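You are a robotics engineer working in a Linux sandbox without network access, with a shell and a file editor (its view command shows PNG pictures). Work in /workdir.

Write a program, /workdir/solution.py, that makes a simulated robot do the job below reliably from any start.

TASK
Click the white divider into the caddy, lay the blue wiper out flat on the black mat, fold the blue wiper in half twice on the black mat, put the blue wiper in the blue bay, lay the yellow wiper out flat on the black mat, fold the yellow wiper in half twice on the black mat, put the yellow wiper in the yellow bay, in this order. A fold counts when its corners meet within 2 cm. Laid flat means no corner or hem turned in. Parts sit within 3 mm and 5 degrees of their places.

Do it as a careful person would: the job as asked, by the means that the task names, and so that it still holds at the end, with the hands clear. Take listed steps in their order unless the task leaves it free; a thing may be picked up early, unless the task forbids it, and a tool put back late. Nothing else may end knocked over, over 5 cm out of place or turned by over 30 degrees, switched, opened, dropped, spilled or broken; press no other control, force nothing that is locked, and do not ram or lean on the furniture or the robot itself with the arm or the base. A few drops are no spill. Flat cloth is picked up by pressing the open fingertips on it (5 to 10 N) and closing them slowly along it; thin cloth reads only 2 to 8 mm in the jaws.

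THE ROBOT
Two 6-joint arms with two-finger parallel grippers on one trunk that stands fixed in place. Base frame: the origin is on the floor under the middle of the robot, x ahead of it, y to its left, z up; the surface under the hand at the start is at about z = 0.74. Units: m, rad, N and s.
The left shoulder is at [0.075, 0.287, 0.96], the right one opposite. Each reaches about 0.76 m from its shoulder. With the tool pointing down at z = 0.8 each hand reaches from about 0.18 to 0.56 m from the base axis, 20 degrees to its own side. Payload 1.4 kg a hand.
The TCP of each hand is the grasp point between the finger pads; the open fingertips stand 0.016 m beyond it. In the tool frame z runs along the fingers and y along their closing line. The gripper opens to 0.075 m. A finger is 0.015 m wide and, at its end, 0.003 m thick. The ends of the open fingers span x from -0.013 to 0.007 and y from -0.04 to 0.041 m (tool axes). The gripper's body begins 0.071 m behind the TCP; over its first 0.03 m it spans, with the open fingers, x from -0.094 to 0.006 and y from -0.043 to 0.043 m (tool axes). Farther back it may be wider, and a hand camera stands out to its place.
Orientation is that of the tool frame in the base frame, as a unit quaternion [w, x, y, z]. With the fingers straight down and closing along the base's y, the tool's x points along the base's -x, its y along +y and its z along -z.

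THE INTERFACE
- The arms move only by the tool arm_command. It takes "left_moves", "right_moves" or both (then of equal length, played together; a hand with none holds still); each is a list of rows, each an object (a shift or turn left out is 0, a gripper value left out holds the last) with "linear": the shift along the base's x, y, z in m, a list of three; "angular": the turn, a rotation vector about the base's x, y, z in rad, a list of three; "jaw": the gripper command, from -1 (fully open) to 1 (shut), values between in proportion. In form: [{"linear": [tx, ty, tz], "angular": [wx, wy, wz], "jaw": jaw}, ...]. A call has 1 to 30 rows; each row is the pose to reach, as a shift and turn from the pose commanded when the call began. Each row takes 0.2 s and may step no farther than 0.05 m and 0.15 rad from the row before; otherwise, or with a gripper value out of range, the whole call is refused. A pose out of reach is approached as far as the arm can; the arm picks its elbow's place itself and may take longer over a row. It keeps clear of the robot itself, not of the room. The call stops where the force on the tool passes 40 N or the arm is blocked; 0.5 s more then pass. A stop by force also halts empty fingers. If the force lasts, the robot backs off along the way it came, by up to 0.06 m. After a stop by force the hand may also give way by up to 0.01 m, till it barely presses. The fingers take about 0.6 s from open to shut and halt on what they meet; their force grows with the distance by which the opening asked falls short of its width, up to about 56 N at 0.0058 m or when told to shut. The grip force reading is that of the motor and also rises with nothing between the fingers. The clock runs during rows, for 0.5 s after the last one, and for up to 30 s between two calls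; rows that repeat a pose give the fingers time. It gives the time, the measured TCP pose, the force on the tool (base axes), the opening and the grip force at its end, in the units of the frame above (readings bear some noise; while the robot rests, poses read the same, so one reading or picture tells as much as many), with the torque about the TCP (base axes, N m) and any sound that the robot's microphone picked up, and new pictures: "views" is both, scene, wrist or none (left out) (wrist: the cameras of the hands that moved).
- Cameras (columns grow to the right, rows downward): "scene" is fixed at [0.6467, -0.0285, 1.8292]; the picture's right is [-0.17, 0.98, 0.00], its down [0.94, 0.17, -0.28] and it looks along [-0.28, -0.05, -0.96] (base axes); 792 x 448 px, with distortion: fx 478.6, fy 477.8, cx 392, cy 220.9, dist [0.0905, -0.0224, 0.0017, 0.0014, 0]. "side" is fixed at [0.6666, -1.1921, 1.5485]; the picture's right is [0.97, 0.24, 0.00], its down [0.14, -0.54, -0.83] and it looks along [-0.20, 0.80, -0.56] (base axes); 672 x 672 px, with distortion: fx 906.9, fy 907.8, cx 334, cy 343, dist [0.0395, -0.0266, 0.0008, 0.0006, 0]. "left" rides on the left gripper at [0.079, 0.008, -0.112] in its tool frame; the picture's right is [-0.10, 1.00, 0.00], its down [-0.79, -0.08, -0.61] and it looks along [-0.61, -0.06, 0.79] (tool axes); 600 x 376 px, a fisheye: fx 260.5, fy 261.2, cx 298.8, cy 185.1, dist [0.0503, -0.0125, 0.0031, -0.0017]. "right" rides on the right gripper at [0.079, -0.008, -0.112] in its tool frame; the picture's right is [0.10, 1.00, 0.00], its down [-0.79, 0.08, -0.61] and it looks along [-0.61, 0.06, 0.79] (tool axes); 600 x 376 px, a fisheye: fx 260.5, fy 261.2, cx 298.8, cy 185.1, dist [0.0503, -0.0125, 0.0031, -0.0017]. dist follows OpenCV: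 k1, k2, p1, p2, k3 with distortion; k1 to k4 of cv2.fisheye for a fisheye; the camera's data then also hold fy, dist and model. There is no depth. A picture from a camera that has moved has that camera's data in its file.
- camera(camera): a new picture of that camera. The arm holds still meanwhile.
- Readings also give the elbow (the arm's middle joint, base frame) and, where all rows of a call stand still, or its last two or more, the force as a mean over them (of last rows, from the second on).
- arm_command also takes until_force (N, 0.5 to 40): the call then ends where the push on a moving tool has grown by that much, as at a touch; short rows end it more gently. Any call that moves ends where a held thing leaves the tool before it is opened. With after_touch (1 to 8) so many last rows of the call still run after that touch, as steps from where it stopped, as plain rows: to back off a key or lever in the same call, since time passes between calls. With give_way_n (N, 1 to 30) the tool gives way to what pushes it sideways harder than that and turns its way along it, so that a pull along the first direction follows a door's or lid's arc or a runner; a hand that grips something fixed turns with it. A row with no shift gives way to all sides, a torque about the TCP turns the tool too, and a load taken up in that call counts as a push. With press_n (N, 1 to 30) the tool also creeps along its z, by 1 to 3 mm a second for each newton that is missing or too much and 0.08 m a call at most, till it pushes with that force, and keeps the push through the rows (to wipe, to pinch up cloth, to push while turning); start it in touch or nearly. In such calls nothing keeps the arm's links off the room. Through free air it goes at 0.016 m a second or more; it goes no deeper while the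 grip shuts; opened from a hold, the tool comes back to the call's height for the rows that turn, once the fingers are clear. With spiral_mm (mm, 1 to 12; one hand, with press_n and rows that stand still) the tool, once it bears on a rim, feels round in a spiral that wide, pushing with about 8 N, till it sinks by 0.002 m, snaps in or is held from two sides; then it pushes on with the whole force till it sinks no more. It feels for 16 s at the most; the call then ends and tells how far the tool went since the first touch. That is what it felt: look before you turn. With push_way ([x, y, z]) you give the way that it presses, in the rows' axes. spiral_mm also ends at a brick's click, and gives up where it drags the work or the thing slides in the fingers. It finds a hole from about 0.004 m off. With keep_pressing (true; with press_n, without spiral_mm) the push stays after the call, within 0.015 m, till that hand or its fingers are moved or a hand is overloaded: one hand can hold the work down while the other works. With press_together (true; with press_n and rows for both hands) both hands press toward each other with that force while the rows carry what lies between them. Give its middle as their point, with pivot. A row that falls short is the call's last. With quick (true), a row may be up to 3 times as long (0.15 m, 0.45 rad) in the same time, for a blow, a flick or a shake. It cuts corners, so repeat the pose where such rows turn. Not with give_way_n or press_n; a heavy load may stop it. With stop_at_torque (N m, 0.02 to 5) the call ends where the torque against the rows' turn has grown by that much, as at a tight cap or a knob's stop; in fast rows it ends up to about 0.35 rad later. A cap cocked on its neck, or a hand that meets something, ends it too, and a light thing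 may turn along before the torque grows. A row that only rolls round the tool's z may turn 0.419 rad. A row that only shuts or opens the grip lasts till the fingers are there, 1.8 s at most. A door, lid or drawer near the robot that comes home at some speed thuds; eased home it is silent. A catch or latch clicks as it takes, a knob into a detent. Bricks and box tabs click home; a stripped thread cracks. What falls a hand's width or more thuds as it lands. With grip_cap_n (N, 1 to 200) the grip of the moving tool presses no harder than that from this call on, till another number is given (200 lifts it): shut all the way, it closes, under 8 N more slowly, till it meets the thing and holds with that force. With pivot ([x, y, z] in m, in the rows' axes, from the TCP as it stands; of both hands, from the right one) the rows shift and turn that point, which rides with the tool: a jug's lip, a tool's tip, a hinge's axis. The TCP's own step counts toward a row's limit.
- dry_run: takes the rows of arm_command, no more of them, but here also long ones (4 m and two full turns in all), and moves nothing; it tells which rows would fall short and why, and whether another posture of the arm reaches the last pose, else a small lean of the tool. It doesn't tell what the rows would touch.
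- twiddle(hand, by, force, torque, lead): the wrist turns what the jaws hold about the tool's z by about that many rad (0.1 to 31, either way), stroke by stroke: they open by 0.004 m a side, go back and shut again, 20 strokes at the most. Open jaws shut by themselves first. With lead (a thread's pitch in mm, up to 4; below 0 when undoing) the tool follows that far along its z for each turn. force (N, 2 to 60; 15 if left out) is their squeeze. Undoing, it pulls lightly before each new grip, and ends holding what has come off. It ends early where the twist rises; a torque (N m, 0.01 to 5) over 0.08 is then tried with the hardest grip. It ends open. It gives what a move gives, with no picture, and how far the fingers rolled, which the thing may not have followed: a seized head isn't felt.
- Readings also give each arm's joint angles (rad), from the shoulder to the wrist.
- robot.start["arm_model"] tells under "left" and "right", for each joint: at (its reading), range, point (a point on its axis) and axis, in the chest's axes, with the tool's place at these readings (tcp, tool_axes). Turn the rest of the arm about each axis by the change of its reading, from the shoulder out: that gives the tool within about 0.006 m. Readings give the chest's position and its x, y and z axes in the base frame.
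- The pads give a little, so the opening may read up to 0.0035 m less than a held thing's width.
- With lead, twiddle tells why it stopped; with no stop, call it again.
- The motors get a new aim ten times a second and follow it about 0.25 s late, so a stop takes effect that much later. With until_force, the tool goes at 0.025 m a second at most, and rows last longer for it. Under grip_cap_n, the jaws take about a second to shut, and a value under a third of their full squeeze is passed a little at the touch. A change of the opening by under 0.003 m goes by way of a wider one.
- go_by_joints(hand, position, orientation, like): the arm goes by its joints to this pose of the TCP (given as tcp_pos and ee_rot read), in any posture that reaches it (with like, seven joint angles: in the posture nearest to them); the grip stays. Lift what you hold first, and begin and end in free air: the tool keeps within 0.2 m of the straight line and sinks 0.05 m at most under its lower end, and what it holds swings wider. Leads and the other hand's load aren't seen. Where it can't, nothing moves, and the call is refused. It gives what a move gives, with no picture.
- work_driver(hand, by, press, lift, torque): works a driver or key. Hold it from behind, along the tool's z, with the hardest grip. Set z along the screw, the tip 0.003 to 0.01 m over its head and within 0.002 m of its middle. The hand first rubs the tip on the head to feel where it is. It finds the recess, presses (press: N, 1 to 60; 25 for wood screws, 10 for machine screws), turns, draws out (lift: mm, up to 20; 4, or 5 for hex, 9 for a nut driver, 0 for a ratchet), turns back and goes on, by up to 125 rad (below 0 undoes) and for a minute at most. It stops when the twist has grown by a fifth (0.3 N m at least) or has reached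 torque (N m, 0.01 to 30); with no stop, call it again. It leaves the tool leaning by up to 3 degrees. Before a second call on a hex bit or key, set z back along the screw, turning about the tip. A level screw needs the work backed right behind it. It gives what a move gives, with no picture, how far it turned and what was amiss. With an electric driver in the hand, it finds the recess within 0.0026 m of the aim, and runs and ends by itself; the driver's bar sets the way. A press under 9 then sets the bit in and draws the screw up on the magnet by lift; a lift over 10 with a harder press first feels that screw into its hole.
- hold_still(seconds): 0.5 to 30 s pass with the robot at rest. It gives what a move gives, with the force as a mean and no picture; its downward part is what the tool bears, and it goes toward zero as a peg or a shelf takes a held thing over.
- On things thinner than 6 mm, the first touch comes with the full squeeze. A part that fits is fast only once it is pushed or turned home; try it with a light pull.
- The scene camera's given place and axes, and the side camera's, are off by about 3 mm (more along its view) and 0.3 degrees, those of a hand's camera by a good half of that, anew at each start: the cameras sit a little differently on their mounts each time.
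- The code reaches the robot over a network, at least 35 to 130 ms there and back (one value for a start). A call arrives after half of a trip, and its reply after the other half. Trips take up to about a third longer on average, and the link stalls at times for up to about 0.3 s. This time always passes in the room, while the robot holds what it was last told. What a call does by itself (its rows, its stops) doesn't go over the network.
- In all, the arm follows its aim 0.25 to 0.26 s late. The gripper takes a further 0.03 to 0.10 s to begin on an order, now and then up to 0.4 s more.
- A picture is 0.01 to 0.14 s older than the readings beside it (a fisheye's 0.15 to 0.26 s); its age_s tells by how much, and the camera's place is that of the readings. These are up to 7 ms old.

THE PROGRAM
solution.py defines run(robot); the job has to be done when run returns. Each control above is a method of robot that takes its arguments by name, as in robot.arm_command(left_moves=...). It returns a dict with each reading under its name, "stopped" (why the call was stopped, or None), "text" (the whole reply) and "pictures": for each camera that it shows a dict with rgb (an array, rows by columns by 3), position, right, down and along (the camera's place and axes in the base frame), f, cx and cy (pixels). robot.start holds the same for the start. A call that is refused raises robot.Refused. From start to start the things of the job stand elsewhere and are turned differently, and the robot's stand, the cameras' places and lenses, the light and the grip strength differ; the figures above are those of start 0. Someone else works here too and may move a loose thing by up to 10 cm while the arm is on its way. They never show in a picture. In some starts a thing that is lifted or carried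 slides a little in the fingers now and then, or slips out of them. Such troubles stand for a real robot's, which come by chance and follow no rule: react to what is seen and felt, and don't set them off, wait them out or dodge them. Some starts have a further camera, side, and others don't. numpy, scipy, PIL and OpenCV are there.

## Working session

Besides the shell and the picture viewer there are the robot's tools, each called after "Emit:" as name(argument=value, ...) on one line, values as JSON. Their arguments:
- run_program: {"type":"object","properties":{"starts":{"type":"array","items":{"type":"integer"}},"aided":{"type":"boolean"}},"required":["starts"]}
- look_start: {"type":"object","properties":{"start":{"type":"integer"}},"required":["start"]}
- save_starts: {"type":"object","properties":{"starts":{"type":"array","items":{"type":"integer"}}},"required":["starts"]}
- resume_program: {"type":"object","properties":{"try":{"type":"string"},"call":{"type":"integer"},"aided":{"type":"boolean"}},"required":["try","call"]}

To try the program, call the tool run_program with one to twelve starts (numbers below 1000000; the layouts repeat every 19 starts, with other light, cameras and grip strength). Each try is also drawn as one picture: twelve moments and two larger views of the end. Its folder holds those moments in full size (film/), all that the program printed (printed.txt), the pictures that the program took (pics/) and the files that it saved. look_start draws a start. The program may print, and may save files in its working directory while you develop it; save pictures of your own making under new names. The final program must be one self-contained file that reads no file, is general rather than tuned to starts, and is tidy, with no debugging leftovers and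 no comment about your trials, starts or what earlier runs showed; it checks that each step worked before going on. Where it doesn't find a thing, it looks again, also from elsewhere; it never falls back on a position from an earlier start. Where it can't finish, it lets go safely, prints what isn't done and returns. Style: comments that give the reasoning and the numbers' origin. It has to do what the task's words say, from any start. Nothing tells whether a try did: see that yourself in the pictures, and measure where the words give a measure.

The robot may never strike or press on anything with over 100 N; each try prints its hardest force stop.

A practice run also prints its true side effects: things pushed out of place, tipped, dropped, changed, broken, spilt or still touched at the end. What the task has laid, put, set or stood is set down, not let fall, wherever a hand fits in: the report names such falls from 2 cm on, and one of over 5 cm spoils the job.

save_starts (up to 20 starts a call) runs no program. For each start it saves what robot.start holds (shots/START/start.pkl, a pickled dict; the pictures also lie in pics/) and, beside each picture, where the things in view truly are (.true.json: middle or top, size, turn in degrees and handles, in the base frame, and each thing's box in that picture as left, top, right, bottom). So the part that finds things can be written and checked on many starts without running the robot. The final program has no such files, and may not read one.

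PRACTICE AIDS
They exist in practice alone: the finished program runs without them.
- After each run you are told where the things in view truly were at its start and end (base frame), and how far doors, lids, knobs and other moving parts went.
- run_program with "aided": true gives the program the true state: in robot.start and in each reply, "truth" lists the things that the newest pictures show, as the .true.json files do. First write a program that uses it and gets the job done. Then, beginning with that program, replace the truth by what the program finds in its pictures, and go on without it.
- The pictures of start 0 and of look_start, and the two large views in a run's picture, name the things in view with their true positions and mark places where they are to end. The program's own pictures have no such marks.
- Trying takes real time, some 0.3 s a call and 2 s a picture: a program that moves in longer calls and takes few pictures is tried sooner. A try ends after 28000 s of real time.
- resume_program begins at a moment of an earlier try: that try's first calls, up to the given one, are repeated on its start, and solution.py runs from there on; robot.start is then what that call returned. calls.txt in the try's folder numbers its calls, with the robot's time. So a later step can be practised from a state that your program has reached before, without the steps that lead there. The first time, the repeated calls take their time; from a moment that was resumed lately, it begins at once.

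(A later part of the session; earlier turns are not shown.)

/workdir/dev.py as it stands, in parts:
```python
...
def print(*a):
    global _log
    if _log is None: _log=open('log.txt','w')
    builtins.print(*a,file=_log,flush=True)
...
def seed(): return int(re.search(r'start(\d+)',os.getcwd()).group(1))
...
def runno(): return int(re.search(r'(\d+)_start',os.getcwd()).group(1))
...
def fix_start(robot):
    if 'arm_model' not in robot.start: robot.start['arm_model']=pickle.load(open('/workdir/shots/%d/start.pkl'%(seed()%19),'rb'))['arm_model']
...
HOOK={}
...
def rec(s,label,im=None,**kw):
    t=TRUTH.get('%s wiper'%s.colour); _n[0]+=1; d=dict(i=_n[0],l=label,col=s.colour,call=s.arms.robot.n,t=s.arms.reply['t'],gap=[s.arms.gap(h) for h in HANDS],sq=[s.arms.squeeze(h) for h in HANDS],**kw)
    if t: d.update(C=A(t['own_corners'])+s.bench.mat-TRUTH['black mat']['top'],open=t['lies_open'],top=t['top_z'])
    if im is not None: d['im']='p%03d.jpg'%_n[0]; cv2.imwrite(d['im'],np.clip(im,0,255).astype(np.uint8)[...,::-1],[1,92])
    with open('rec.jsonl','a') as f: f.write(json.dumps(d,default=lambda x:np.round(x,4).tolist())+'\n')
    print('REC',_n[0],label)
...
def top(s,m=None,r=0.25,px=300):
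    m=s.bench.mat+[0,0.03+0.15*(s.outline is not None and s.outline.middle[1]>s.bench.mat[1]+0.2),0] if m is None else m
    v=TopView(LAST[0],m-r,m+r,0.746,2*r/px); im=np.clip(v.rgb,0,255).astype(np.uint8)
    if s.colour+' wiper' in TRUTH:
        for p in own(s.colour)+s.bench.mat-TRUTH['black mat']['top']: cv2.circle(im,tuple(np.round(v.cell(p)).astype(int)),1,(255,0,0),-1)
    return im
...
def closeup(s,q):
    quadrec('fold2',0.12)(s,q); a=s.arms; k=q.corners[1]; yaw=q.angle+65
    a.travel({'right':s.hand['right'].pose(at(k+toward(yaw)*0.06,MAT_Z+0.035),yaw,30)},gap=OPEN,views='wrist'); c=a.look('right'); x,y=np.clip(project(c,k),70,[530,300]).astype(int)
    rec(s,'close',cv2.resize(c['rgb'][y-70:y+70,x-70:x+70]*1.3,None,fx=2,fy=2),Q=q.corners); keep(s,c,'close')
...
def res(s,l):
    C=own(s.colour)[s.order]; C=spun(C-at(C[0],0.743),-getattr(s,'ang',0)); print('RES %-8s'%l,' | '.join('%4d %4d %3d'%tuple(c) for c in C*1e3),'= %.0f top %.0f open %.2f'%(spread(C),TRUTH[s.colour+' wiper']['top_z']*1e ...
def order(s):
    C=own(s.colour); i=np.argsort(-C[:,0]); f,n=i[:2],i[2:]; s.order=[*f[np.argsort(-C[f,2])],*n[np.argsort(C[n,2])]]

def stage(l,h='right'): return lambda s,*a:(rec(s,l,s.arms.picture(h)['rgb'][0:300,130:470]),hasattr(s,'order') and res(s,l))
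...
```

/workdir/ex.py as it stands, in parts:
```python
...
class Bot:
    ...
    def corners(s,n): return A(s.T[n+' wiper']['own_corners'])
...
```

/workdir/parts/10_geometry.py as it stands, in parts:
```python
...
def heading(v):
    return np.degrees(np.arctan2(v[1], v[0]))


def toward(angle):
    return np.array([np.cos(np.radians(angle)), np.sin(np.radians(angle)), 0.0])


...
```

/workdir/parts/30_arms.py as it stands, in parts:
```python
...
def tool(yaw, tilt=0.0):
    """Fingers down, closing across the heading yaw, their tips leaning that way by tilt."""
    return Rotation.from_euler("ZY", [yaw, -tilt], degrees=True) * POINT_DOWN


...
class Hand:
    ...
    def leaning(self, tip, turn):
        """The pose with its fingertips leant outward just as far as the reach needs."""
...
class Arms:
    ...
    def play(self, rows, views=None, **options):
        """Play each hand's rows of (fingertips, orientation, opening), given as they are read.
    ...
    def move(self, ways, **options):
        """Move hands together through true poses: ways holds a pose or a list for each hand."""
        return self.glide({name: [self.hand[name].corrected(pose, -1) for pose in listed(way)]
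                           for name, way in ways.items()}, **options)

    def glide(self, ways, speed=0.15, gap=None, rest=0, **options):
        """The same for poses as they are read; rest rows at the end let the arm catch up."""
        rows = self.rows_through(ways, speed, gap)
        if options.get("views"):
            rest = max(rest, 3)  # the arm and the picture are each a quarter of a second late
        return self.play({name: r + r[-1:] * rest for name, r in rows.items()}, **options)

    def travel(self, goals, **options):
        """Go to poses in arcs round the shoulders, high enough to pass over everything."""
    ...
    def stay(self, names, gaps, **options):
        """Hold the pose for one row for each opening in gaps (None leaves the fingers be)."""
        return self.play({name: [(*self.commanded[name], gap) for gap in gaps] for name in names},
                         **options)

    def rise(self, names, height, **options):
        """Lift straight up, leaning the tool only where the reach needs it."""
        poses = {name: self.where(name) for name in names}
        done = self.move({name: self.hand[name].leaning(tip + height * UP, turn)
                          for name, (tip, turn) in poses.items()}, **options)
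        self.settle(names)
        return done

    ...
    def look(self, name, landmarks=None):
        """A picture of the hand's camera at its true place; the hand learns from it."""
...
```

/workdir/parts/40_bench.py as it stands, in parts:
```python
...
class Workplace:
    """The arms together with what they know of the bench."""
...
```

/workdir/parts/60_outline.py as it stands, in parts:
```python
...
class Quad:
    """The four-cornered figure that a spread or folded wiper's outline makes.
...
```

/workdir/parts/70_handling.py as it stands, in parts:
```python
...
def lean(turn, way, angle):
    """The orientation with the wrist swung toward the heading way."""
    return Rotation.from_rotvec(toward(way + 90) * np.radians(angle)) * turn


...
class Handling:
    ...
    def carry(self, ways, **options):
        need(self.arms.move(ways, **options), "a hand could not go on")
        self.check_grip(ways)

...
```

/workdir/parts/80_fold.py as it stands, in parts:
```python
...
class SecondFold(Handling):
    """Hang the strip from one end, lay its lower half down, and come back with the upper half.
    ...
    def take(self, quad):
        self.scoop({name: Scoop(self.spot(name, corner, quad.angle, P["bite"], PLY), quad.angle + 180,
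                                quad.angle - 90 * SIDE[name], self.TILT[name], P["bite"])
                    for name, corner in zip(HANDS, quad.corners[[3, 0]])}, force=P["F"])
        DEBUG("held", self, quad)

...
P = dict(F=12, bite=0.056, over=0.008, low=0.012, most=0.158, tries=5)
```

```bash
cd /workdir && cp parts/80_fold.py tmp/80_fold_zbig.py && cat > exp1.py <<'E'
from dev import *
def over(robot,**kw):
    fix_start(robot); s=SecondFold(Workplace(robot),kw.pop('col','yellow' if seed()==63 else 'blue')); P.update(dict(over=0.01,sweep=0.014,low=0.02,lean=0)); P.update(kw)
    q=Quad(dev_see(s)); order(s); res(s,'strip'); a=s.arms; half=WIPER_SIDE/2; B=P['bite']
    HOOK.update(held=stage('held'))
    s.take(q); ends=q.corners[[2,1]]
    a.rise(HANDS,0.02,speed=0.06)
    def path(*st):
        w=s.path(ends,*[x[:2] for x in st])
        return {h:[s.hand[h].leaning(p,lean(tool(q.angle-90*SIDE[h],s.TILT[h]),q.angle,x[2])) for (p,t),x in zip(w[h],st)] for h in w}
    s.carry(path((-half-0.05,0.07,0),(-half,half-B+0.005,0)),speed=0.07,rest=2); stage('half')(s)
    ahead=P['over']-B
    s.carry(path((ahead-0.04,0.075,P['lean']/2),(ahead-0.008,0.04,P['lean']),(ahead,P['low'],P['lean'])),speed=0.06,rest=2); stage('down')(s)
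    a.play({h:[(tip+[gap/2,0,0],turn,gap) for gap in (0.015,0.03,0.045,0.06,0.07,0.07)] for h,(tip,turn) in a.commanded.items()}); stage('open')(s)
    a.move(path((ahead+0.035,P['sweep'],0),(ahead+0.065,P['sweep'],0)),speed=0.04); stage('sw1')(s)
    a.move(path((0.03,P['sweep'],0)),speed=0.04,gap=0.03); 
    a.rise(HANDS,HOVER)
    dev_see(s); rec(s,'end',top(s,s.outline.middle,0.12)); res(s,'end'); closeup(s,Quad(s.outline))
def spat(robot,trials):
    fix_start(robot); s=SecondFold(Workplace(robot),'yellow' if seed()==63 else 'blue'); a=s.arms; h='right'
    for i,(k,lam,F,tilt) in enumerate(trials):
        q=Quad(dev_see(s))
        if not i: order(s)
        res(s,'before'); g=0.03; way=q.angle+90; c=at(q.corners[k],MAT_Z)+toward(q.angle)*0.015*(1 if k==0 else -1)
        turn=lean(tool(q.angle,tilt),way+180,lam); n=turn.apply([0,1,0]); n=n*np.sign(n[2])
        pose=lambda d,z,g=g:(c+toward(way)*d+z*UP+n*g/2,turn)
        a.travel({h:(c-0.02*toward(way)+0.07*UP,tool(q.angle,tilt))},gap=g); a.move({h:pose(-0.02,0.05)},views='wrist'); a.look(h)
        a.move({h:pose(-0.015,0.004)},speed=0.05); a.stay([h],[None]*4,press_n=F); stage('pressed')(s)
        t,r=a.commanded[h]; a.glide({h:(t+0.045*toward(way),r)},speed=0.03,press_n=F,rest=2); stage('under')(s)
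        t,r=a.commanded[h]; a.play({h:[(t-n*(g-x)/2+0.003*UP,r,x) for x in (0.02,0.01,0,0,0)]}); a.rise([h],0.025,speed=0.05,rest=2); stage('lift')(s); print('RES gap',a.gap(h))
        t,r=a.commanded[h]; a.glide({h:(t-0.018*UP,r)},speed=0.05); a.stay([h],[0.01,0.01]); a.glide({h:(t-0.012*UP-0.04*toward(way),r)},speed=0.05); a.move({h:(c-0.03*toward(way)+0.08*UP,tool(q.angle))})
    dev_see(s); res(s,'end')
E
echo "dev_see=_see" >> dev.py
cat > solution.py <<'E'
import sys; sys.path.insert(0,'/workdir')
from exp1 import *
@guard
def run(robot):
    if runno()<180: over(robot)
    else: spat(robot,[(0,55,3,0),(0,55,6,20),(0,40,6,0)])
E
```

```text
(no output)
```

Emit:
resume_program(try="159_start42", call=78, aided=true)

```text
start 42: the program ran to its end; ended at 295 s after 21 calls; force stops 0; side effects: none; picture: runs/178_start42/film.png
truly, at the start (base frame, m): white divider middle [0.428, -0.382, 0.771], turned -3.0 degrees; blue wiper middle [0.319, 0.212, 0.76], its own corners [[0.259, 0.302, 0.741], [0.279, 0.21, 0.741], [0.308, 0.121, 0.741], [0.396, 0.278, 0.743]], 29% lying open; black mat top [0.47, -0.14, 0.743], turned -90.0 degrees; blue bay top [0.356, -0.51, 0.744], turned -90.0 degrees; yellow wiper middle [0.588, 0.162, 0.758], its own corners [[0.612, 0.222, 0.743], [0.636, 0.136, 0.741], [0.6, 0.046, 0.745], [0.488, 0.24, 0.741]], 32% lying open; yellow bay top [0.544, -0.51, 0.744], turned -90.0 degrees; wiper caddy middle [0.45, -0.51, 0.758], turned -90.0 degrees
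truly, at the end (base frame, m): white divider middle [0.45, -0.51, 0.775], turned -90.0 degrees; blue wiper middle [0.572, -0.046, 0.749], its own corners [[0.62, -0.113, 0.744], [0.624, -0.096, 0.766], [0.657, -0.112, 0.755], [0.609, -0.116, 0.745]], 28% lying open; black mat top [0.47, -0.14, 0.743], turned -90.0 degrees; blue bay top [0.356, -0.51, 0.744], turned -90.0 degrees; yellow wiper middle [0.588, 0.161, 0.756], its own corners [[0.612, 0.221, 0.742], [0.636, 0.137, 0.741], [0.6, 0.046, 0.745], [0.488, 0.24, 0.741]], 32% lying open; yellow bay top [0.544, -0.51, 0.744], turned -90.0 degrees; folded blue t-shirt middle [0.452, 0.751, 0.769], turned -89.0 degrees; folded blue t-shirt middle [0.46, 0.742, 0.749], turned -91.0 degrees
```

Emit:
resume_program(try="160_start2", call=102, aided=true)

```text
start 2: the program ran to its end; ended at 360 s after 23 calls; force stops 0; side effects: none; picture: runs/179_start2/film.png
truly, at the start (base frame, m): white divider middle [0.424, -0.333, 0.771], turned 2.0 degrees; blue wiper middle [0.321, 0.248, 0.762], its own corners [[0.276, 0.338, 0.741], [0.282, 0.236, 0.741], [0.331, 0.142, 0.741], [0.39, 0.315, 0.743]], 30% lying open; black mat top [0.47, -0.09, 0.743], turned -90.0 degrees; blue bay top [0.356, -0.46, 0.744], turned -90.0 degrees; yellow wiper middle [0.576, 0.195, 0.758], its own corners [[0.566, 0.26, 0.741], [0.625, 0.181, 0.741], [0.621, 0.081, 0.744], [0.458, 0.233, 0.741]], 33% lying open; yellow bay top [0.544, -0.46, 0.744], turned -90.0 degrees; wiper caddy middle [0.45, -0.46, 0.758], turned -90.0 degrees
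truly, at the end (base frame, m): white divider middle [0.45, -0.46, 0.775], turned -90.0 degrees; blue wiper middle [0.548, -0.044, 0.748], its own corners [[0.622, -0.095, 0.744], [0.619, -0.104, 0.763], [0.635, -0.09, 0.762], [0.615, -0.101, 0.746]], 27% lying open; black mat top [0.47, -0.09, 0.743], turned -90.0 degrees; blue bay top [0.356, -0.46, 0.744], turned -90.0 degrees; yellow wiper middle [0.577, 0.195, 0.757], its own corners [[0.566, 0.26, 0.741], [0.625, 0.181, 0.741], [0.621, 0.081, 0.744], [0.458, 0.233, 0.741]], 33% lying open; yellow bay top [0.544, -0.46, 0.744], turned -90.0 degrees; folded blue t-shirt middle [0.452, 0.801, 0.769], turned -89.0 degrees
```

Emit:
resume_program(try="159_start42", call=78, aided=true)

```text
start 42: the program ran to its end; ended at 329 s after 47 calls; force stops 1, the hardest at 40 N; side effects: none; picture: runs/180_start42/film.png
truly, at the start (base frame, m): white divider middle [0.428, -0.382, 0.771], turned -3.0 degrees; blue wiper middle [0.319, 0.212, 0.76], its own corners [[0.259, 0.302, 0.741], [0.279, 0.21, 0.741], [0.308, 0.121, 0.741], [0.396, 0.278, 0.743]], 29% lying open; black mat top [0.47, -0.14, 0.743], turned -90.0 degrees; blue bay top [0.356, -0.51, 0.744], turned -90.0 degrees; yellow wiper middle [0.588, 0.162, 0.758], its own corners [[0.612, 0.222, 0.743], [0.636, 0.136, 0.741], [0.6, 0.046, 0.745], [0.488, 0.24, 0.741]], 32% lying open; yellow bay top [0.544, -0.51, 0.744], turned -90.0 degrees; wiper caddy middle [0.45, -0.51, 0.758], turned -90.0 degrees
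truly, at the end (base frame, m): white divider middle [0.45, -0.51, 0.775], turned -90.0 degrees; blue wiper middle [0.448, -0.051, 0.745], its own corners [[0.594, -0.119, 0.744], [0.312, -0.111, 0.752], [0.304, -0.092, 0.748], [0.581, -0.118, 0.746]], 51% lying open; black mat top [0.47, -0.14, 0.743], turned -90.0 degrees; blue bay top [0.356, -0.51, 0.744], turned -90.0 degrees; yellow wiper middle [0.588, 0.162, 0.758], its own corners [[0.612, 0.222, 0.743], [0.636, 0.136, 0.741], [0.6, 0.046, 0.745], [0.488, 0.24, 0.741]], 32% lying open; yellow bay top [0.544, -0.51, 0.744], turned -90.0 degrees; wiper caddy middle [0.45, -0.51, 0.758], turned -90.0 degrees; folded blue t-shirt middle [0.452, 0.751, 0.769], turned -89.0 degrees; folded blue t-shirt middle [0.46, 0.742, 0.749], turned -91.0 degrees
```

```bash
cd /workdir && ./res 178 179 180; python3 an.py runs 178,179,180 . 200
```

```text
178_start42
RES strip       0    0   3 |   11   -1   1 | -278    6   1 | -273    7   2 = 290 top 12 open 0.51
RES held        0    0   3 |   13   -1   1 | -223   12  13 | -223   16  11 = 238 top 34 open 0.43
RES half        0    0   3 |   13   -1   1 | -117    4 102 | -117    8 100 = 166 top 123 open 0.27
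RES down        0    0   3 |   11   -2   1 |  -22    9  33 |  -22   13  31 = 48 top 54 open 0.22
RES open        0    0   3 |   12    3   1 |  -16    5  17 |   -3   18  22 = 33 top 32 open 0.22
RES sw1         0    0   2 |   11    4   1 |   47   10  12 |    1   20  21 = 49 top 33 open 0.28
RES end         0    0   2 |   11    3   1 |   48    4  12 |   15   20  23 = 49 top 31 open 0.28
179_start2
RES strip       0    0   2 |    6    3   1 | -279    8   1 | -284    7   6 = 290 top 10 open 0.50
RES held        0    0   2 |    9    4   1 | -228   18   4 | -229   16   8 = 239 top 28 open 0.41
RES half        0    0   2 |    9    4   1 | -125    8  89 | -126    7  94 = 165 top 114 open 0.28
RES down        0    0   3 |    8    4   1 |  -34    9  19 |  -35    9  24 = 50 top 44 open 0.24
RES open        0    0   3 |    8    4   1 |  -25    2  18 |  -17    6  32 = 40 top 32 open 0.24
RES sw1         0    0   2 |    7    4   1 |  -20    2  13 |    3    3  24 = 30 top 28 open 0.24
RES end         0    0   3 |    7    6   1 |    4   -2  20 |   20   11  19 = 28 top 23 open 0.27
180_start42
RES before      0    0   3 |   11   -1   1 | -278    6   1 | -273    7   2 = 290 top 12 open 0.51
RES pressed     0    0   3 |   11   -1   1 | -278    6   1 | -273    7   2 = 290 top 12 open 0.51
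RES under       0    0   3 |   11   -1   1 | -278    6   1 | -273    7   2 = 290 top 12 open 0.51
RES lift        0    0   3 |   11   -1   1 | -278    6   1 | -273    7   2 = 290 top 12 open 0.51
RES gap 0.0001
RES before      0    0   3 |   11   -1   1 | -278    6   1 | -273    7   2 = 290 top 12 open 0.51
RES pressed     0    0   3 |   11   -1   1 | -278    6   1 | -273    7   2 = 290 top 12 open 0.51
RES under       0    0   3 |   11   -1   1 | -278    6   1 | -273    7   2 = 290 top 12 open 0.51
RES lift        0    0   3 |   11   -1   1 | -278    6   1 | -273    7   2 = 290 top 12 open 0.51
RES gap 0.0099
RES before      0    0   3 |   11   -1   1 | -278    6   1 | -273    7   2 = 290 top 12 open 0.51
RES pressed     0    0   3 |   11   -1   1 | -278    6   1 | -273    7   2 = 290 top 12 open 0.51
RES under       0    0   3 |   12   -1   1 | -275   35   6 | -271   19   7 = 290 top 17 open 0.50
RES lift        0    0   3 |   13   -1   1 | -274   33  28 | -268    8   8 = 291 top 38 open 0.50
RES gap 0.0019
RES end         0    0   3 |   13   -1   1 | -276   25   5 | -268    6   9 = 291 top 18 open 0.51
23:36:25
23:36:25
```

View /workdir/tmp/a.png

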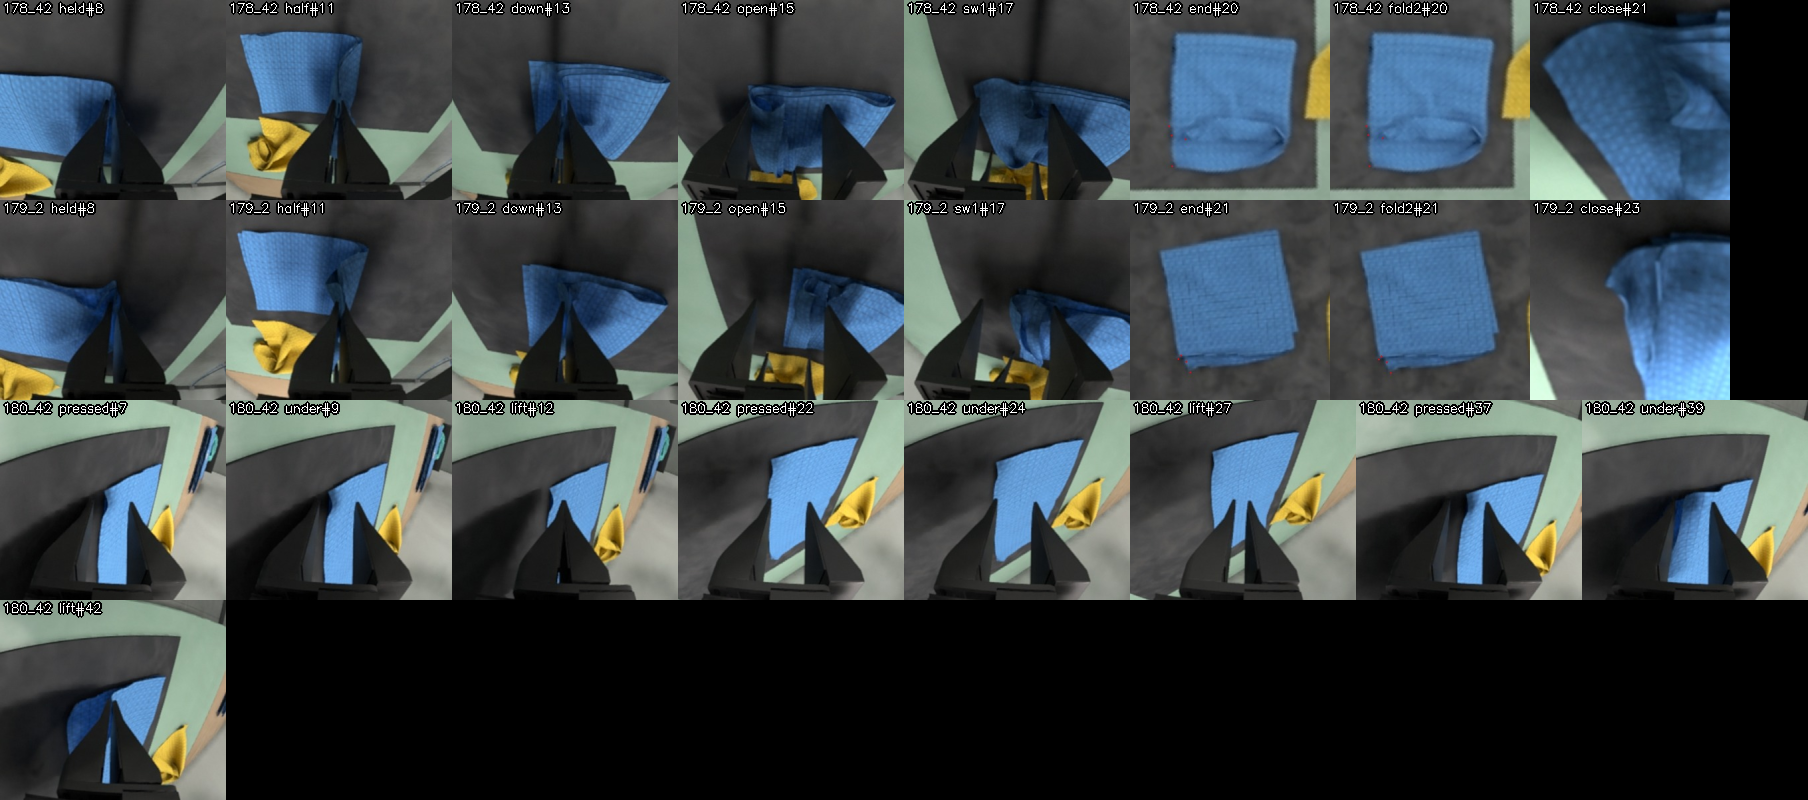

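```bash
cd /workdir && grep -v '^RE\|look' runs/180_start42/log.txt | cut -c1-150 | head -48; cat parts/10_geometry.py | sed -n 1,132p
```

```text
#3 spat/travel/glide t258(+10.3) | r [0.307, -0.126, 0.8315] F[-0.6, -0.6, 0.2] gap 30.5 g0
#4 spat/glide t262(+3.0) | r [0.3084, -0.1324, 0.8137] F[-0.42, 0.31, 1.19] gap 30.5 g0
#5 spat/glide t263(+1.9) | r [0.3059, -0.1248, 0.7634] F[1.0, -0.8, -1.5] gap 30.5 g0
#6 spat/stay t265(+1.4) | r [0.3058, -0.1244, 0.7626] F[0.02, -4.62, 5.17] gap 30.5 g0
#8 spat/glide t266(+1.2) | r [0.3064, -0.1215, 0.763] F[1.2, -2.1, 1.6] gap 30.5 g0
      >> stopped in row 3 (right hand): the force on the tool passed its limit at 40 N (the readings are from after the stop); the commanded pose is n
#10 spat t268(+1.7) | r [0.3059, -0.1302, 0.7528] F[-0.92, 0.5, 1.13] gap 0.1 g43
#11 spat/rise/glide t269(+1.6) | r [0.3042, -0.1303, 0.7737] F[1.24, -0.4, -1.76] gap 0.1 g44
#13 spat/glide t270(+1.1) | r [0.3038, -0.1298, 0.7566] F[0.2, -0.3, 2.0] gap 0.1 g43
#14 spat/stay t272(+1.2) | r [0.3038, -0.1299, 0.7567] F[-0.03, -0.23, 0.13] gap 9.9 g0
#15 spat/glide t273(+1.6) | r [0.3026, -0.1696, 0.7617] F[0.5, 0.5, -0.1] gap 9.9 g0
#16 spat/glide t275(+2.2) | r [0.3106, -0.1325, 0.8346] F[-2.8, -2.0, 0.1] gap 9.9 g0
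#17 overview/park/travel/glide t280(+4.8) | r [0.1017, -0.5757, 0.9411] F[-1.01, 1.92, -0.57] gap 9.9 g0
#18 spat/travel/glide t285(+4.6) | r [0.3057, -0.1218, 0.8261] F[0.1, -0.1, 0.1] gap 29.9 g0
#19 spat/glide t287(+1.8) | r [0.3027, -0.1286, 0.8187] F[0.8, -0.9, 1.1] gap 29.9 g0
      >> right hand out of reach, approached as far as the arm can: row 6 (row 6: the arm would meet the robot's body; short by 0.001 m and 0.087 rad)
#20 spat/glide t288(+0.9) | r [0.3027, -0.1286, 0.8187] F[-0.2, 0.1, 2.7] gap 29.9 g0
      >> right hand out of reach, approached as far as the arm can: row 1 (row 1: the arm would meet the robot's body; short by 0.009 m and 0.07 rad)
#21 spat/stay t288(+0.8) | r [0.3027, -0.1286, 0.8186] F[0.2, -0.6, 1.1] gap 29.9 g0
      >> right hand out of reach, approached as far as the arm can: row 1 (row 1: the arm would meet the robot's body; short by 0.0 m and 0.0 rad)
#23 spat/glide t289(+0.9) | r [0.3015, -0.1255, 0.8169] F[-0.6, -0.2, 0.7] gap 29.9 g0
      >> right hand out of reach, approached as far as the arm can: row 1 (row 1: the arm would meet the robot's body; short by 0.003 m and 0.0 rad)
#25 spat t290(+1.1) | r [0.3018, -0.1261, 0.8163] F[0.1, 0.5, 1.3] gap 9.9 g0
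      >> right hand out of reach, approached as far as the arm can: row 2 (row 2: the arm would meet the robot's body; short by 0.007 m and 0.0 rad)
#26 spat/rise/glide t292(+1.6) | r [0.302, -0.127, 0.8388] F[-0.01, 0.06, -1.22] gap 9.9 g0
#28 spat/glide t293(+1.1) | r [0.3018, -0.1258, 0.8218] F[-0.3, -0.6, 2.1] gap 9.9 g0
#29 spat/stay t294(+1.0) | r [0.3017, -0.1259, 0.8218] F[0.05, 0.17, 1.06] gap 9.9 g0
#30 spat/glide t296(+1.6) | r [0.3014, -0.1666, 0.8263] F[0.2, 0.2, -2.0] gap 9.9 g0
#31 spat/glide t297(+1.8) | r [0.31, -0.1342, 0.8356] F[-2.8, -2.3, -0.6] gap 9.9 g0
#32 overview/park/travel/glide t302(+4.8) | r [0.0991, -0.5787, 0.9426] F[-0.1, -0.36, 0.07] gap 9.9 g0
#33 spat/travel/glide t307(+4.6) | r [0.3098, -0.1244, 0.824] F[-1.1, 0.6, 0.7] gap 30.0 g0
#34 spat/glide t309(+2.4) | r [0.3079, -0.1267, 0.8125] F[-0.45, 0.06, 0.77] gap 30.0 g0
#35 spat/glide t311(+1.7) | r [0.3068, -0.1203, 0.7689] F[-0.7, -0.5, 2.4] gap 30.0 g0
#36 spat/stay t312(+1.4) | r [0.306, -0.1202, 0.764] F[-0.9, -4.36, 8.68] gap 29.7 g0
#38 spat/glide t315(+2.7) | r [0.3075, -0.0731, 0.7682] F[-1.15, -1.82, 5.86] gap 29.7 g0
#40 spat t317(+1.7) | r [0.3066, -0.0819, 0.763] F[-0.1, 1.02, 4.21] gap 1.9 g58
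#41 spat/rise/glide t318(+1.7) | r [0.3055, -0.0836, 0.7819] F[0.26, 0.2, -1.93] gap 1.9 g57
#43 spat/glide t320(+1.1) | r [0.3061, -0.0842, 0.7655] F[0.3, 1.0, 1.3] gap 1.9 g58
#44 spat/stay t321(+1.3) | r [0.3058, -0.0845, 0.7648] F[0.33, -0.26, 0.21] gap 9.6 g0
#45 spat/glide t322(+1.6) | r [0.305, -0.1244, 0.7692] F[1.7, 0.1, -1.4] gap 9.6 g0
#46 spat/glide t324(+1.8) | r [0.3098, -0.1346, 0.8374] F[0.6, 0.7, -1.0] gap 9.6 g0
#47 overview/park/travel/glide t329(+4.8) | r [0.0981, -0.5797, 0.9417] F[-0.44, 1.92, -0.63] gap 9.6 g0
import itertools
import re

import cv2
import numpy as np
from scipy.ndimage import binary_fill_holes, gaussian_filter1d, maximum_filter1d
from scipy.spatial.transform import Rotation

# ----------------------------------------------------------------------------------------------
# Geometry and cameras. Lengths are in m; headings and tilts are in degrees.
# ----------------------------------------------------------------------------------------------

TABLE_Z = 0.74  # from the robot's description
UP = np.array([0.0, 0.0, 1.0])
norm = np.linalg.norm


class Trouble(Exception):
    """A step could not be done."""


def need(result, otherwise):
    """Pass a result on, or end the step where there is none."""
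    if result is None or result is False or result is np.False_:
        raise Trouble(otherwise)
    return result


def listed(item):
    return item if isinstance(item, list) else [item]


def wrap(angle, period=360):
    return (angle + period / 2) % period - period / 2


def heading(v):
    return np.degrees(np.arctan2(v[1], v[0]))


def toward(angle):
    return np.array([np.cos(np.radians(angle)), np.sin(np.radians(angle)), 0.0])


def spun(v, angle):
    return Rotation.from_euler("z", angle, degrees=True).apply(v)


def unit(v):
    return np.asarray(v, float) / (norm(v) + 1e-12)


def at(point, z):
    return np.array([point[0], point[1], z])


def mix(a, b, share):
    return a + (b - a) * share


def rectangle(middle, length, width, angle):
    """Corners, anticlockwise, of a level rectangle whose length lies along the heading."""
    u, v = toward(angle) * length / 2, toward(angle + 90) * width / 2
    return middle + np.array([-u - v, u - v, u + v, v - u])


def depth_inside(polygon, points):
    """How far each point lies inside a convex anticlockwise polygon (below 0: outside)."""
    a = np.asarray(polygon)[:, :2]
    along = np.roll(a, -1, axis=0) - a
    inward = np.column_stack([-along[:, 1], along[:, 0]]) / norm(along, axis=1)[:, None]
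    return (np.asarray(points)[..., :2] @ inward.T - (a * inward).sum(1)).min(-1)


def project(cam, points):
    """Pixels of points in the base frame, by OpenCV's two lens models."""
    d = np.asarray(points, float) - cam["position"]
    x, y, z = d @ cam["right"], d @ cam["down"], d @ cam["along"]
    k = cam.get("dist", np.zeros(5))
    if cam.get("model") == "fisheye":
        r = np.hypot(x, y) + 1e-12
        t = np.arctan2(r, z)
        t2 = t * t
        s = t * (1 + t2 * (k[0] + t2 * (k[1] + t2 * (k[2] + t2 * k[3])))) / r
        u, v = x * s, y * s
    else:
        a, b = x / z, y / z
        r2 = a * a + b * b
        s = 1 + r2 * (k[0] + r2 * (k[1] + r2 * k[4]))
        u = a * s + 2 * k[2] * a * b + k[3] * (r2 + 2 * a * a)
        v = b * s + k[2] * (r2 + 2 * b * b) + 2 * k[3] * a * b
    return np.stack([cam["f"] * u + cam["cx"], cam.get("fy", cam["f"]) * v + cam["cy"]], -1)


def sample(image, pixels):
    pixels = pixels.astype(np.float32)
    return cv2.remap(image, pixels[..., 0], pixels[..., 1], cv2.INTER_LINEAR)


def displaced(cam, error, pivot):
    """The camera turned by the rotation vector error[:3] about pivot and shifted by error[3:]."""
    turn = Rotation.from_rotvec(error[:3]).as_matrix()
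    axes = {name: turn @ cam[name] for name in ("right", "down", "along")}
    return dict(cam, position=pivot + turn @ (cam["position"] - pivot) + error[3:], **axes)


class TopView:
    """A picture redrawn on a level plane: rows run along the base's x, columns along its y."""

    def __init__(self, cam, low, high, z, pitch):
        self.low, self.z, self.pitch = np.asarray(low[:2], float), z, pitch
        self.points = self.grid(low, high, z, pitch)
        pixels = project(cam, self.points)
        self.rgb = sample(cam["rgb"].astype(np.float32), pixels)
        self.seen = sample(cam["clear"].astype(np.float32), pixels) > 0.99
        self.seen &= (self.points - cam["position"]) @ cam["along"] > 0

    @staticmethod
    def grid(low, high, z, pitch):
        x, y = np.meshgrid(np.arange(low[0], high[0], pitch), np.arange(low[1], high[1], pitch),
                           indexing="ij")
        return np.stack([x, y, np.full_like(x, z)], -1)

    def place(self, cells):
        """Base-frame points of OpenCV (column, row) cells."""
        xy = self.low + np.reshape(cells, (-1, 2))[:, ::-1] * self.pitch
        return np.column_stack([xy, np.full(len(xy), self.z)])

    def cell(self, points):
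        return ((np.asarray(points)[..., :2] - self.low) / self.pitch)[..., ::-1]
```

```bash
cd /workdir && cat >> exp1.py <<'E'
def iron(robot):
    fix_start(robot); s=SecondFold(Workplace(robot),'yellow' if seed()==63 else 'blue'); a=s.arms
    q=Quad(dev_see(s)); s.order=np.argsort(own(s.colour)[:,2]); res(s,'before'); ends=q.corners[[2,1]]
    w=s.path(ends,(-0.03,0.06)); a.travel({h:w[h][0] for h in w},gap=0.012,views='wrist'); [a.look(h) for h in HANDS]; stage('over')(s); stage('over','left')(s)
    a.move(s.path(ends,(-0.025,0.02),(0.008,0.014)),speed=0.04,rest=2); stage('pushed')(s)
    a.stay(HANDS,[None]*8,press_n=8); stage('pressed')(s); stage('pressed','left')(s)
    a.rise(HANDS,0.05,rest=3); stage('up')(s); stage('up','left')(s)
    dev_see(s); rec(s,'end',top(s,s.outline.middle,0.12)); res(s,'end'); closeup(s,Quad(s.outline))
E
cat > solution.py <<'E'
import sys; sys.path.insert(0,'/workdir')
from exp1 import *
@guard
def run(robot): iron(robot)
E
```

```text
(no output)
```

Emit:
resume_program(try="179_start2", call=123, aided=true)

```text
start 2: the program ran to its end; ended at 388 s after 18 calls; force stops 0; side effects: none; picture: runs/181_start2/film.png
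truly, at the start (base frame, m): white divider middle [0.424, -0.333, 0.771], turned 2.0 degrees; blue wiper middle [0.321, 0.248, 0.762], its own corners [[0.276, 0.338, 0.741], [0.282, 0.236, 0.741], [0.331, 0.142, 0.741], [0.39, 0.315, 0.743]], 30% lying open; black mat top [0.47, -0.09, 0.743], turned -90.0 degrees; blue bay top [0.356, -0.46, 0.744], turned -90.0 degrees; yellow wiper middle [0.576, 0.195, 0.758], its own corners [[0.566, 0.26, 0.741], [0.625, 0.181, 0.741], [0.621, 0.081, 0.744], [0.458, 0.233, 0.741]], 33% lying open; yellow bay top [0.544, -0.46, 0.744], turned -90.0 degrees; wiper caddy middle [0.45, -0.46, 0.758], turned -90.0 degrees
truly, at the end (base frame, m): white divider middle [0.45, -0.46, 0.775], turned -90.0 degrees; blue wiper middle [0.553, -0.046, 0.748], its own corners [[0.627, -0.094, 0.744], [0.637, -0.101, 0.755], [0.65, -0.086, 0.752], [0.621, -0.099, 0.745]], 28% lying open; black mat top [0.47, -0.09, 0.743], turned -90.0 degrees; blue bay top [0.356, -0.46, 0.744], turned -90.0 degrees; yellow wiper middle [0.577, 0.195, 0.757], its own corners [[0.566, 0.26, 0.741], [0.625, 0.181, 0.741], [0.621, 0.081, 0.744], [0.458, 0.233, 0.741]], 33% lying open; yellow bay top [0.544, -0.46, 0.744], turned -90.0 degrees; folded blue t-shirt middle [0.452, 0.801, 0.769], turned -89.0 degrees
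```

```bash
cd /workdir && tail -4 runs/179_start2/calls.txt | cut -c1-100; ./res 181; python3 an.py runs 181 . 300
```

```text
122 352.4 s arm_command
123 353.2 s arm_command
124 359.8 s arm_command
125 359.9 s camera
181_start2
RES before      0    0   1 |   -7   -6   3 |   13    5  19 |   -3   -8  20 = 28 top 23 open 0.27
RES over        0    0   1 |   -7   -6   3 |   13    5  19 |   -3   -8  20 = 28 top 23 open 0.27
RES over        0    0   1 |   -7   -6   3 |   13    5  19 |   -3   -8  20 = 28 top 23 open 0.27
RES pushed      0    0   1 |   -7   -6   2 |   21    5  10 |   10   -6   5 = 31 top 17 open 0.28
RES pressed     0    0   0 |   -7   -6   2 |   25    7   1 |   13   -5   4 = 35 top 19 open 0.28
RES pressed     0    0   0 |   -7   -6   2 |   25    7   1 |   13   -5   4 = 35 top 19 open 0.28
RES up          0    0   1 |   -6   -5   2 |   23    8   9 |   10   -7  12 = 33 top 19 open 0.28
RES up          0    0   1 |   -6   -5   2 |   23    8   9 |   10   -7  12 = 33 top 19 open 0.28
RES end         0    0   1 |   -6   -5   2 |   23    8   9 |   10   -7  12 = 33 top 19 open 0.28
23:38:40
23:38:41
```

View /workdir/tmp/a.png

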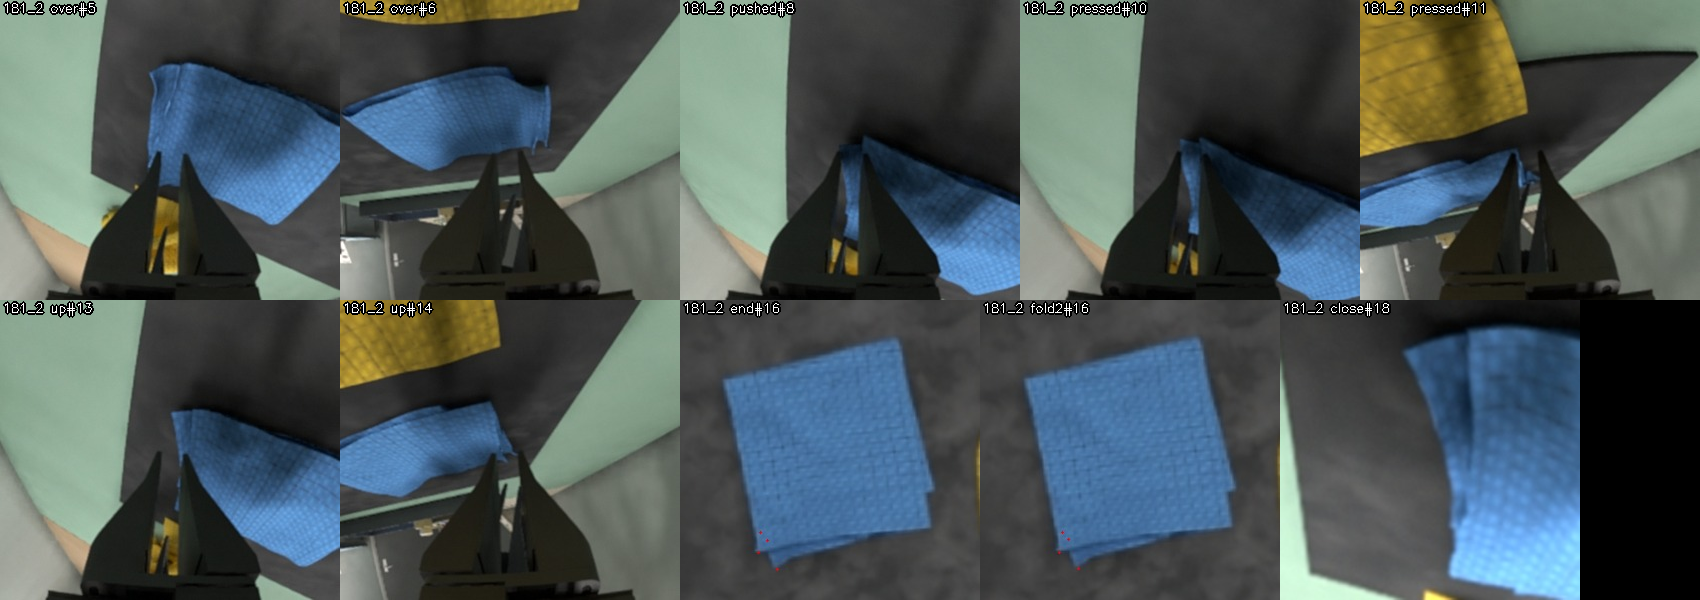

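```bash
cd /workdir && cat >> exp1.py <<'E'
def over2(robot,**kw):
    fix_start(robot); s=SecondFold(Workplace(robot),kw.pop('col','yellow' if seed()==63 else 'blue')); P.update(dict(over=-0.005,low=0.02,lean=0,back=0.012,Fi=5)); P.update(kw)
    q=Quad(dev_see(s)); order(s); res(s,'strip'); a=s.arms; half=WIPER_SIDE/2; B=P['bite']
    HOOK.update(held=stage('held'))
    s.take(q); ends=q.corners[[2,1]]; ang=heading(ends[0]-ends[1])-90; fw=toward(ang)
    a.rise(HANDS,0.02,speed=0.06)
    path=lambda *st:s.path(ends,*st)
    ahead=P['over']-B
    s.carry(path((-half-0.05,0.07),(-half,half-B+0.005),(ahead-0.03,0.07),(ahead-0.004,0.04),(ahead,P['low'])),speed=0.06,rest=2); stage('down')(s)
    a.play({h:[(tip+fw*gap/2,turn,gap) for gap in (0.01,0.02,0.03,0.03)] for h,(tip,turn) in a.commanded.items()}); stage('open')(s)
    a.move(path((ahead+0.01,0.055)),speed=0.06,rest=1); stage('up')(s)
    a.move(path((ahead-P['back'],0.055),(ahead-P['back'],0.055),(ahead-P['back'],0.055),(ahead-P['back'],0.008)),speed=0.05,gap=0.002)
    a.stay(HANDS,[None]*4,press_n=P['Fi']); stage('pin')(s)
    a.play({h:[(tip+fw*gap*0.5,turn,gap) for gap in (*np.linspace(0.01,0.074,8),0.074)] for h,(tip,turn) in a.commanded.items()},press_n=P['Fi']); stage('iron')(s)
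    a.rise(HANDS,HOVER)
    dev_see(s); res(s,'end'); closeup(s,Quad(s.outline))
E
cat > solution.py <<'E'
import sys; sys.path.insert(0,'/workdir')
from exp1 import *
@guard
def run(robot): over2(robot)
E
```

```text
(no output)
```

Emit:
resume_program(try="159_start42", call=78, aided=true)

```text
start 42: the program ran to its end; ended at 298 s after 23 calls; force stops 0; side effects: none; picture: runs/182_start42/film.png
truly, at the start (base frame, m): white divider middle [0.428, -0.382, 0.771], turned -3.0 degrees; blue wiper middle [0.319, 0.212, 0.76], its own corners [[0.259, 0.302, 0.741], [0.279, 0.21, 0.741], [0.308, 0.121, 0.741], [0.396, 0.278, 0.743]], 29% lying open; black mat top [0.47, -0.14, 0.743], turned -90.0 degrees; blue bay top [0.356, -0.51, 0.744], turned -90.0 degrees; yellow wiper middle [0.588, 0.162, 0.758], its own corners [[0.612, 0.222, 0.743], [0.636, 0.136, 0.741], [0.6, 0.046, 0.745], [0.488, 0.24, 0.741]], 32% lying open; yellow bay top [0.544, -0.51, 0.744], turned -90.0 degrees; wiper caddy middle [0.45, -0.51, 0.758], turned -90.0 degrees
truly, at the end (base frame, m): white divider middle [0.45, -0.51, 0.775], turned -90.0 degrees; blue wiper middle [0.553, -0.055, 0.748], its own corners [[0.616, -0.121, 0.744], [0.597, -0.097, 0.778], [0.599, -0.114, 0.77], [0.603, -0.124, 0.744]], 23% lying open; black mat top [0.47, -0.14, 0.743], turned -90.0 degrees; blue bay top [0.356, -0.51, 0.744], turned -90.0 degrees; yellow wiper middle [0.588, 0.162, 0.758], its own corners [[0.612, 0.222, 0.743], [0.636, 0.136, 0.741], [0.6, 0.046, 0.745], [0.488, 0.24, 0.741]], 32% lying open; yellow bay top [0.544, -0.51, 0.744], turned -90.0 degrees; folded blue t-shirt middle [0.452, 0.751, 0.769], turned -89.0 degrees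; folded blue t-shirt middle [0.46, 0.742, 0.749], turned -91.0 degrees
```

Emit:
resume_program(try="160_start2", call=102, aided=true)

```text
start 2: the program ran to its end; ended at 361 s after 22 calls; force stops 0; side effects: none; picture: runs/183_start2/film.png
truly, at the start (base frame, m): white divider middle [0.424, -0.333, 0.771], turned 2.0 degrees; blue wiper middle [0.321, 0.248, 0.762], its own corners [[0.276, 0.338, 0.741], [0.282, 0.236, 0.741], [0.331, 0.142, 0.741], [0.39, 0.315, 0.743]], 30% lying open; black mat top [0.47, -0.09, 0.743], turned -90.0 degrees; blue bay top [0.356, -0.46, 0.744], turned -90.0 degrees; yellow wiper middle [0.576, 0.195, 0.758], its own corners [[0.566, 0.26, 0.741], [0.625, 0.181, 0.741], [0.621, 0.081, 0.744], [0.458, 0.233, 0.741]], 33% lying open; yellow bay top [0.544, -0.46, 0.744], turned -90.0 degrees; wiper caddy middle [0.45, -0.46, 0.758], turned -90.0 degrees
truly, at the end (base frame, m): white divider middle [0.45, -0.46, 0.775], turned -90.0 degrees; blue wiper middle [0.561, -0.041, 0.748], its own corners [[0.624, -0.108, 0.744], [0.613, -0.115, 0.759], [0.626, -0.111, 0.761], [0.619, -0.111, 0.746]], 26% lying open; black mat top [0.47, -0.09, 0.743], turned -90.0 degrees; blue bay top [0.356, -0.46, 0.744], turned -90.0 degrees; yellow wiper middle [0.576, 0.195, 0.758], its own corners [[0.566, 0.26, 0.741], [0.625, 0.181, 0.741], [0.621, 0.081, 0.744], [0.458, 0.233, 0.741]], 33% lying open; yellow bay top [0.544, -0.46, 0.744], turned -90.0 degrees; wiper caddy middle [0.45, -0.46, 0.758], turned -90.0 degrees; folded blue t-shirt middle [0.452, 0.801, 0.769], turned -89.0 degrees
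```

Emit:
resume_program(try="158_start63", call=75, aided=true)

```text
start 63: the program ran to its end; ended at 281 s after 23 calls; force stops 0; side effects: none; picture: runs/184_start63/film.png
truly, at the start (base frame, m): white divider middle [0.374, -0.18, 0.771], turned 0.0 degrees; blue wiper middle [0.258, 0.406, 0.758], its own corners [[0.194, 0.498, 0.741], [0.236, 0.398, 0.741], [0.264, 0.302, 0.741], [0.332, 0.482, 0.743]], 32% lying open; black mat top [0.42, 0.06, 0.743], turned -90.0 degrees; blue bay top [0.306, -0.31, 0.744], turned -90.0 degrees; yellow wiper middle [0.522, 0.423, 0.757], its own corners [[0.493, 0.494, 0.741], [0.582, 0.436, 0.741], [0.597, 0.344, 0.741], [0.404, 0.427, 0.741]], 34% lying open; yellow bay top [0.494, -0.31, 0.744], turned -90.0 degrees; wiper caddy middle [0.4, -0.31, 0.758], turned -90.0 degrees
truly, at the end (base frame, m): white divider middle [0.4, -0.31, 0.775], turned -90.0 degrees; blue wiper middle [0.258, 0.406, 0.758], its own corners [[0.194, 0.498, 0.741], [0.236, 0.398, 0.741], [0.264, 0.302, 0.741], [0.333, 0.481, 0.743]], 32% lying open; black mat top [0.42, 0.06, 0.743], turned -90.0 degrees; blue bay top [0.306, -0.31, 0.744], turned -90.0 degrees; yellow wiper middle [0.53, -0.001, 0.748], its own corners [[0.571, -0.076, 0.747], [0.594, -0.08, 0.748], [0.569, -0.081, 0.761], [0.568, -0.072, 0.745]], 27% lying open; yellow bay top [0.494, -0.31, 0.744], turned -90.0 degrees; wiper caddy middle [0.4, -0.31, 0.758], turned -90.0 degrees
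```

```bash
cd /workdir && ./res 182 183 184; python3 an.py runs 182,183,184 . 210
```

```text
182_start42
RES strip       0    0   3 |   11   -1   1 | -278    6   1 | -273    7   2 = 290 top 12 open 0.51
RES held        0    0   3 |   14   -2   1 | -227   10  11 | -226   17  10 = 243 top 30 open 0.43
RES down        0    0   3 |   14   -1   1 |  -35    6  32 |  -34   13  31 = 59 top 49 open 0.24
RES open        0    0   3 |   13   -1   1 |  -28    3  16 |  -19   15  23 = 45 top 29 open 0.24
RES up          0    0   2 |   13   -1   1 |  -21    1  19 |  -12   15  21 = 39 top 29 open 0.24
RES pin         0    0   2 |   12    0   1 |  -11    5  27 |  -12   17  20 = 36 top 29 open 0.23
RES iron        0    0   3 |   14    3   1 |    3   16  30 |    1   32  23 = 39 top 30 open 0.23
RES end         0    0   1 |   13    3   1 |   -4    9  27 |   -6   26  35 = 46 top 35 open 0.23
183_start2
RES strip       0    0   2 |    6    3   1 | -279    8   1 | -284    7   6 = 290 top 10 open 0.50
RES held        0    0   2 |    5    3   1 | -235   15   3 | -236   12  11 = 241 top 29 open 0.42
RES down        0    0   2 |    7    3   1 |  -52    7  17 |  -53    6  25 = 66 top 42 open 0.24
RES open        0    0   3 |    6    3   1 |  -26    4  26 |  -19    0  26 = 41 top 28 open 0.24
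RES up          0    0   3 |    6    3   1 |  -27    3  27 |  -18    1  25 = 43 top 29 open 0.24
RES pin         0    0   3 |    6    3   1 |  -31    2  31 |  -18    1  24 = 48 top 31 open 0.24
RES iron        0    0   3 |    5    3   1 |  -11    0  31 |   -3    0  21 = 34 top 33 open 0.24
RES end         0    0   3 |    5    3   1 |   -6   -4  16 |    7    0  18 = 20 top 23 open 0.26
184_start63
RES strip       0    0   7 |   -2    4   4 | -288   13   1 | -283   13   3 = 288 top 12 open 0.51
RES held        0    0   7 |   -2    3   4 | -236   19  10 | -232   23  31 = 238 top 31 open 0.42
RES down        0    0   8 |   -2    3   4 |  -55    4  25 |  -48    5  43 = 61 top 44 open 0.24
RES open        0    0   8 |   -2    3   4 |  -50    5  29 |  -37    4  38 = 55 top 42 open 0.24
RES up          0    0   4 |   -3    3   2 |  -15    1  26 |   20    1   7 = 40 top 39 open 0.26
RES pin         0    0   5 |   -3    3   2 |  -16    1  27 |   21    1   7 = 42 top 32 open 0.27
RES iron        0    0   2 |   -4    3   1 |    2   -4   6 |   23   -3   4 = 28 top 32 open 0.26
RES end         0    0   4 |   -3    4   2 |   -2   -5  18 |   23   -4   5 = 28 top 29 open 0.27
23:44:38
23:44:38
```

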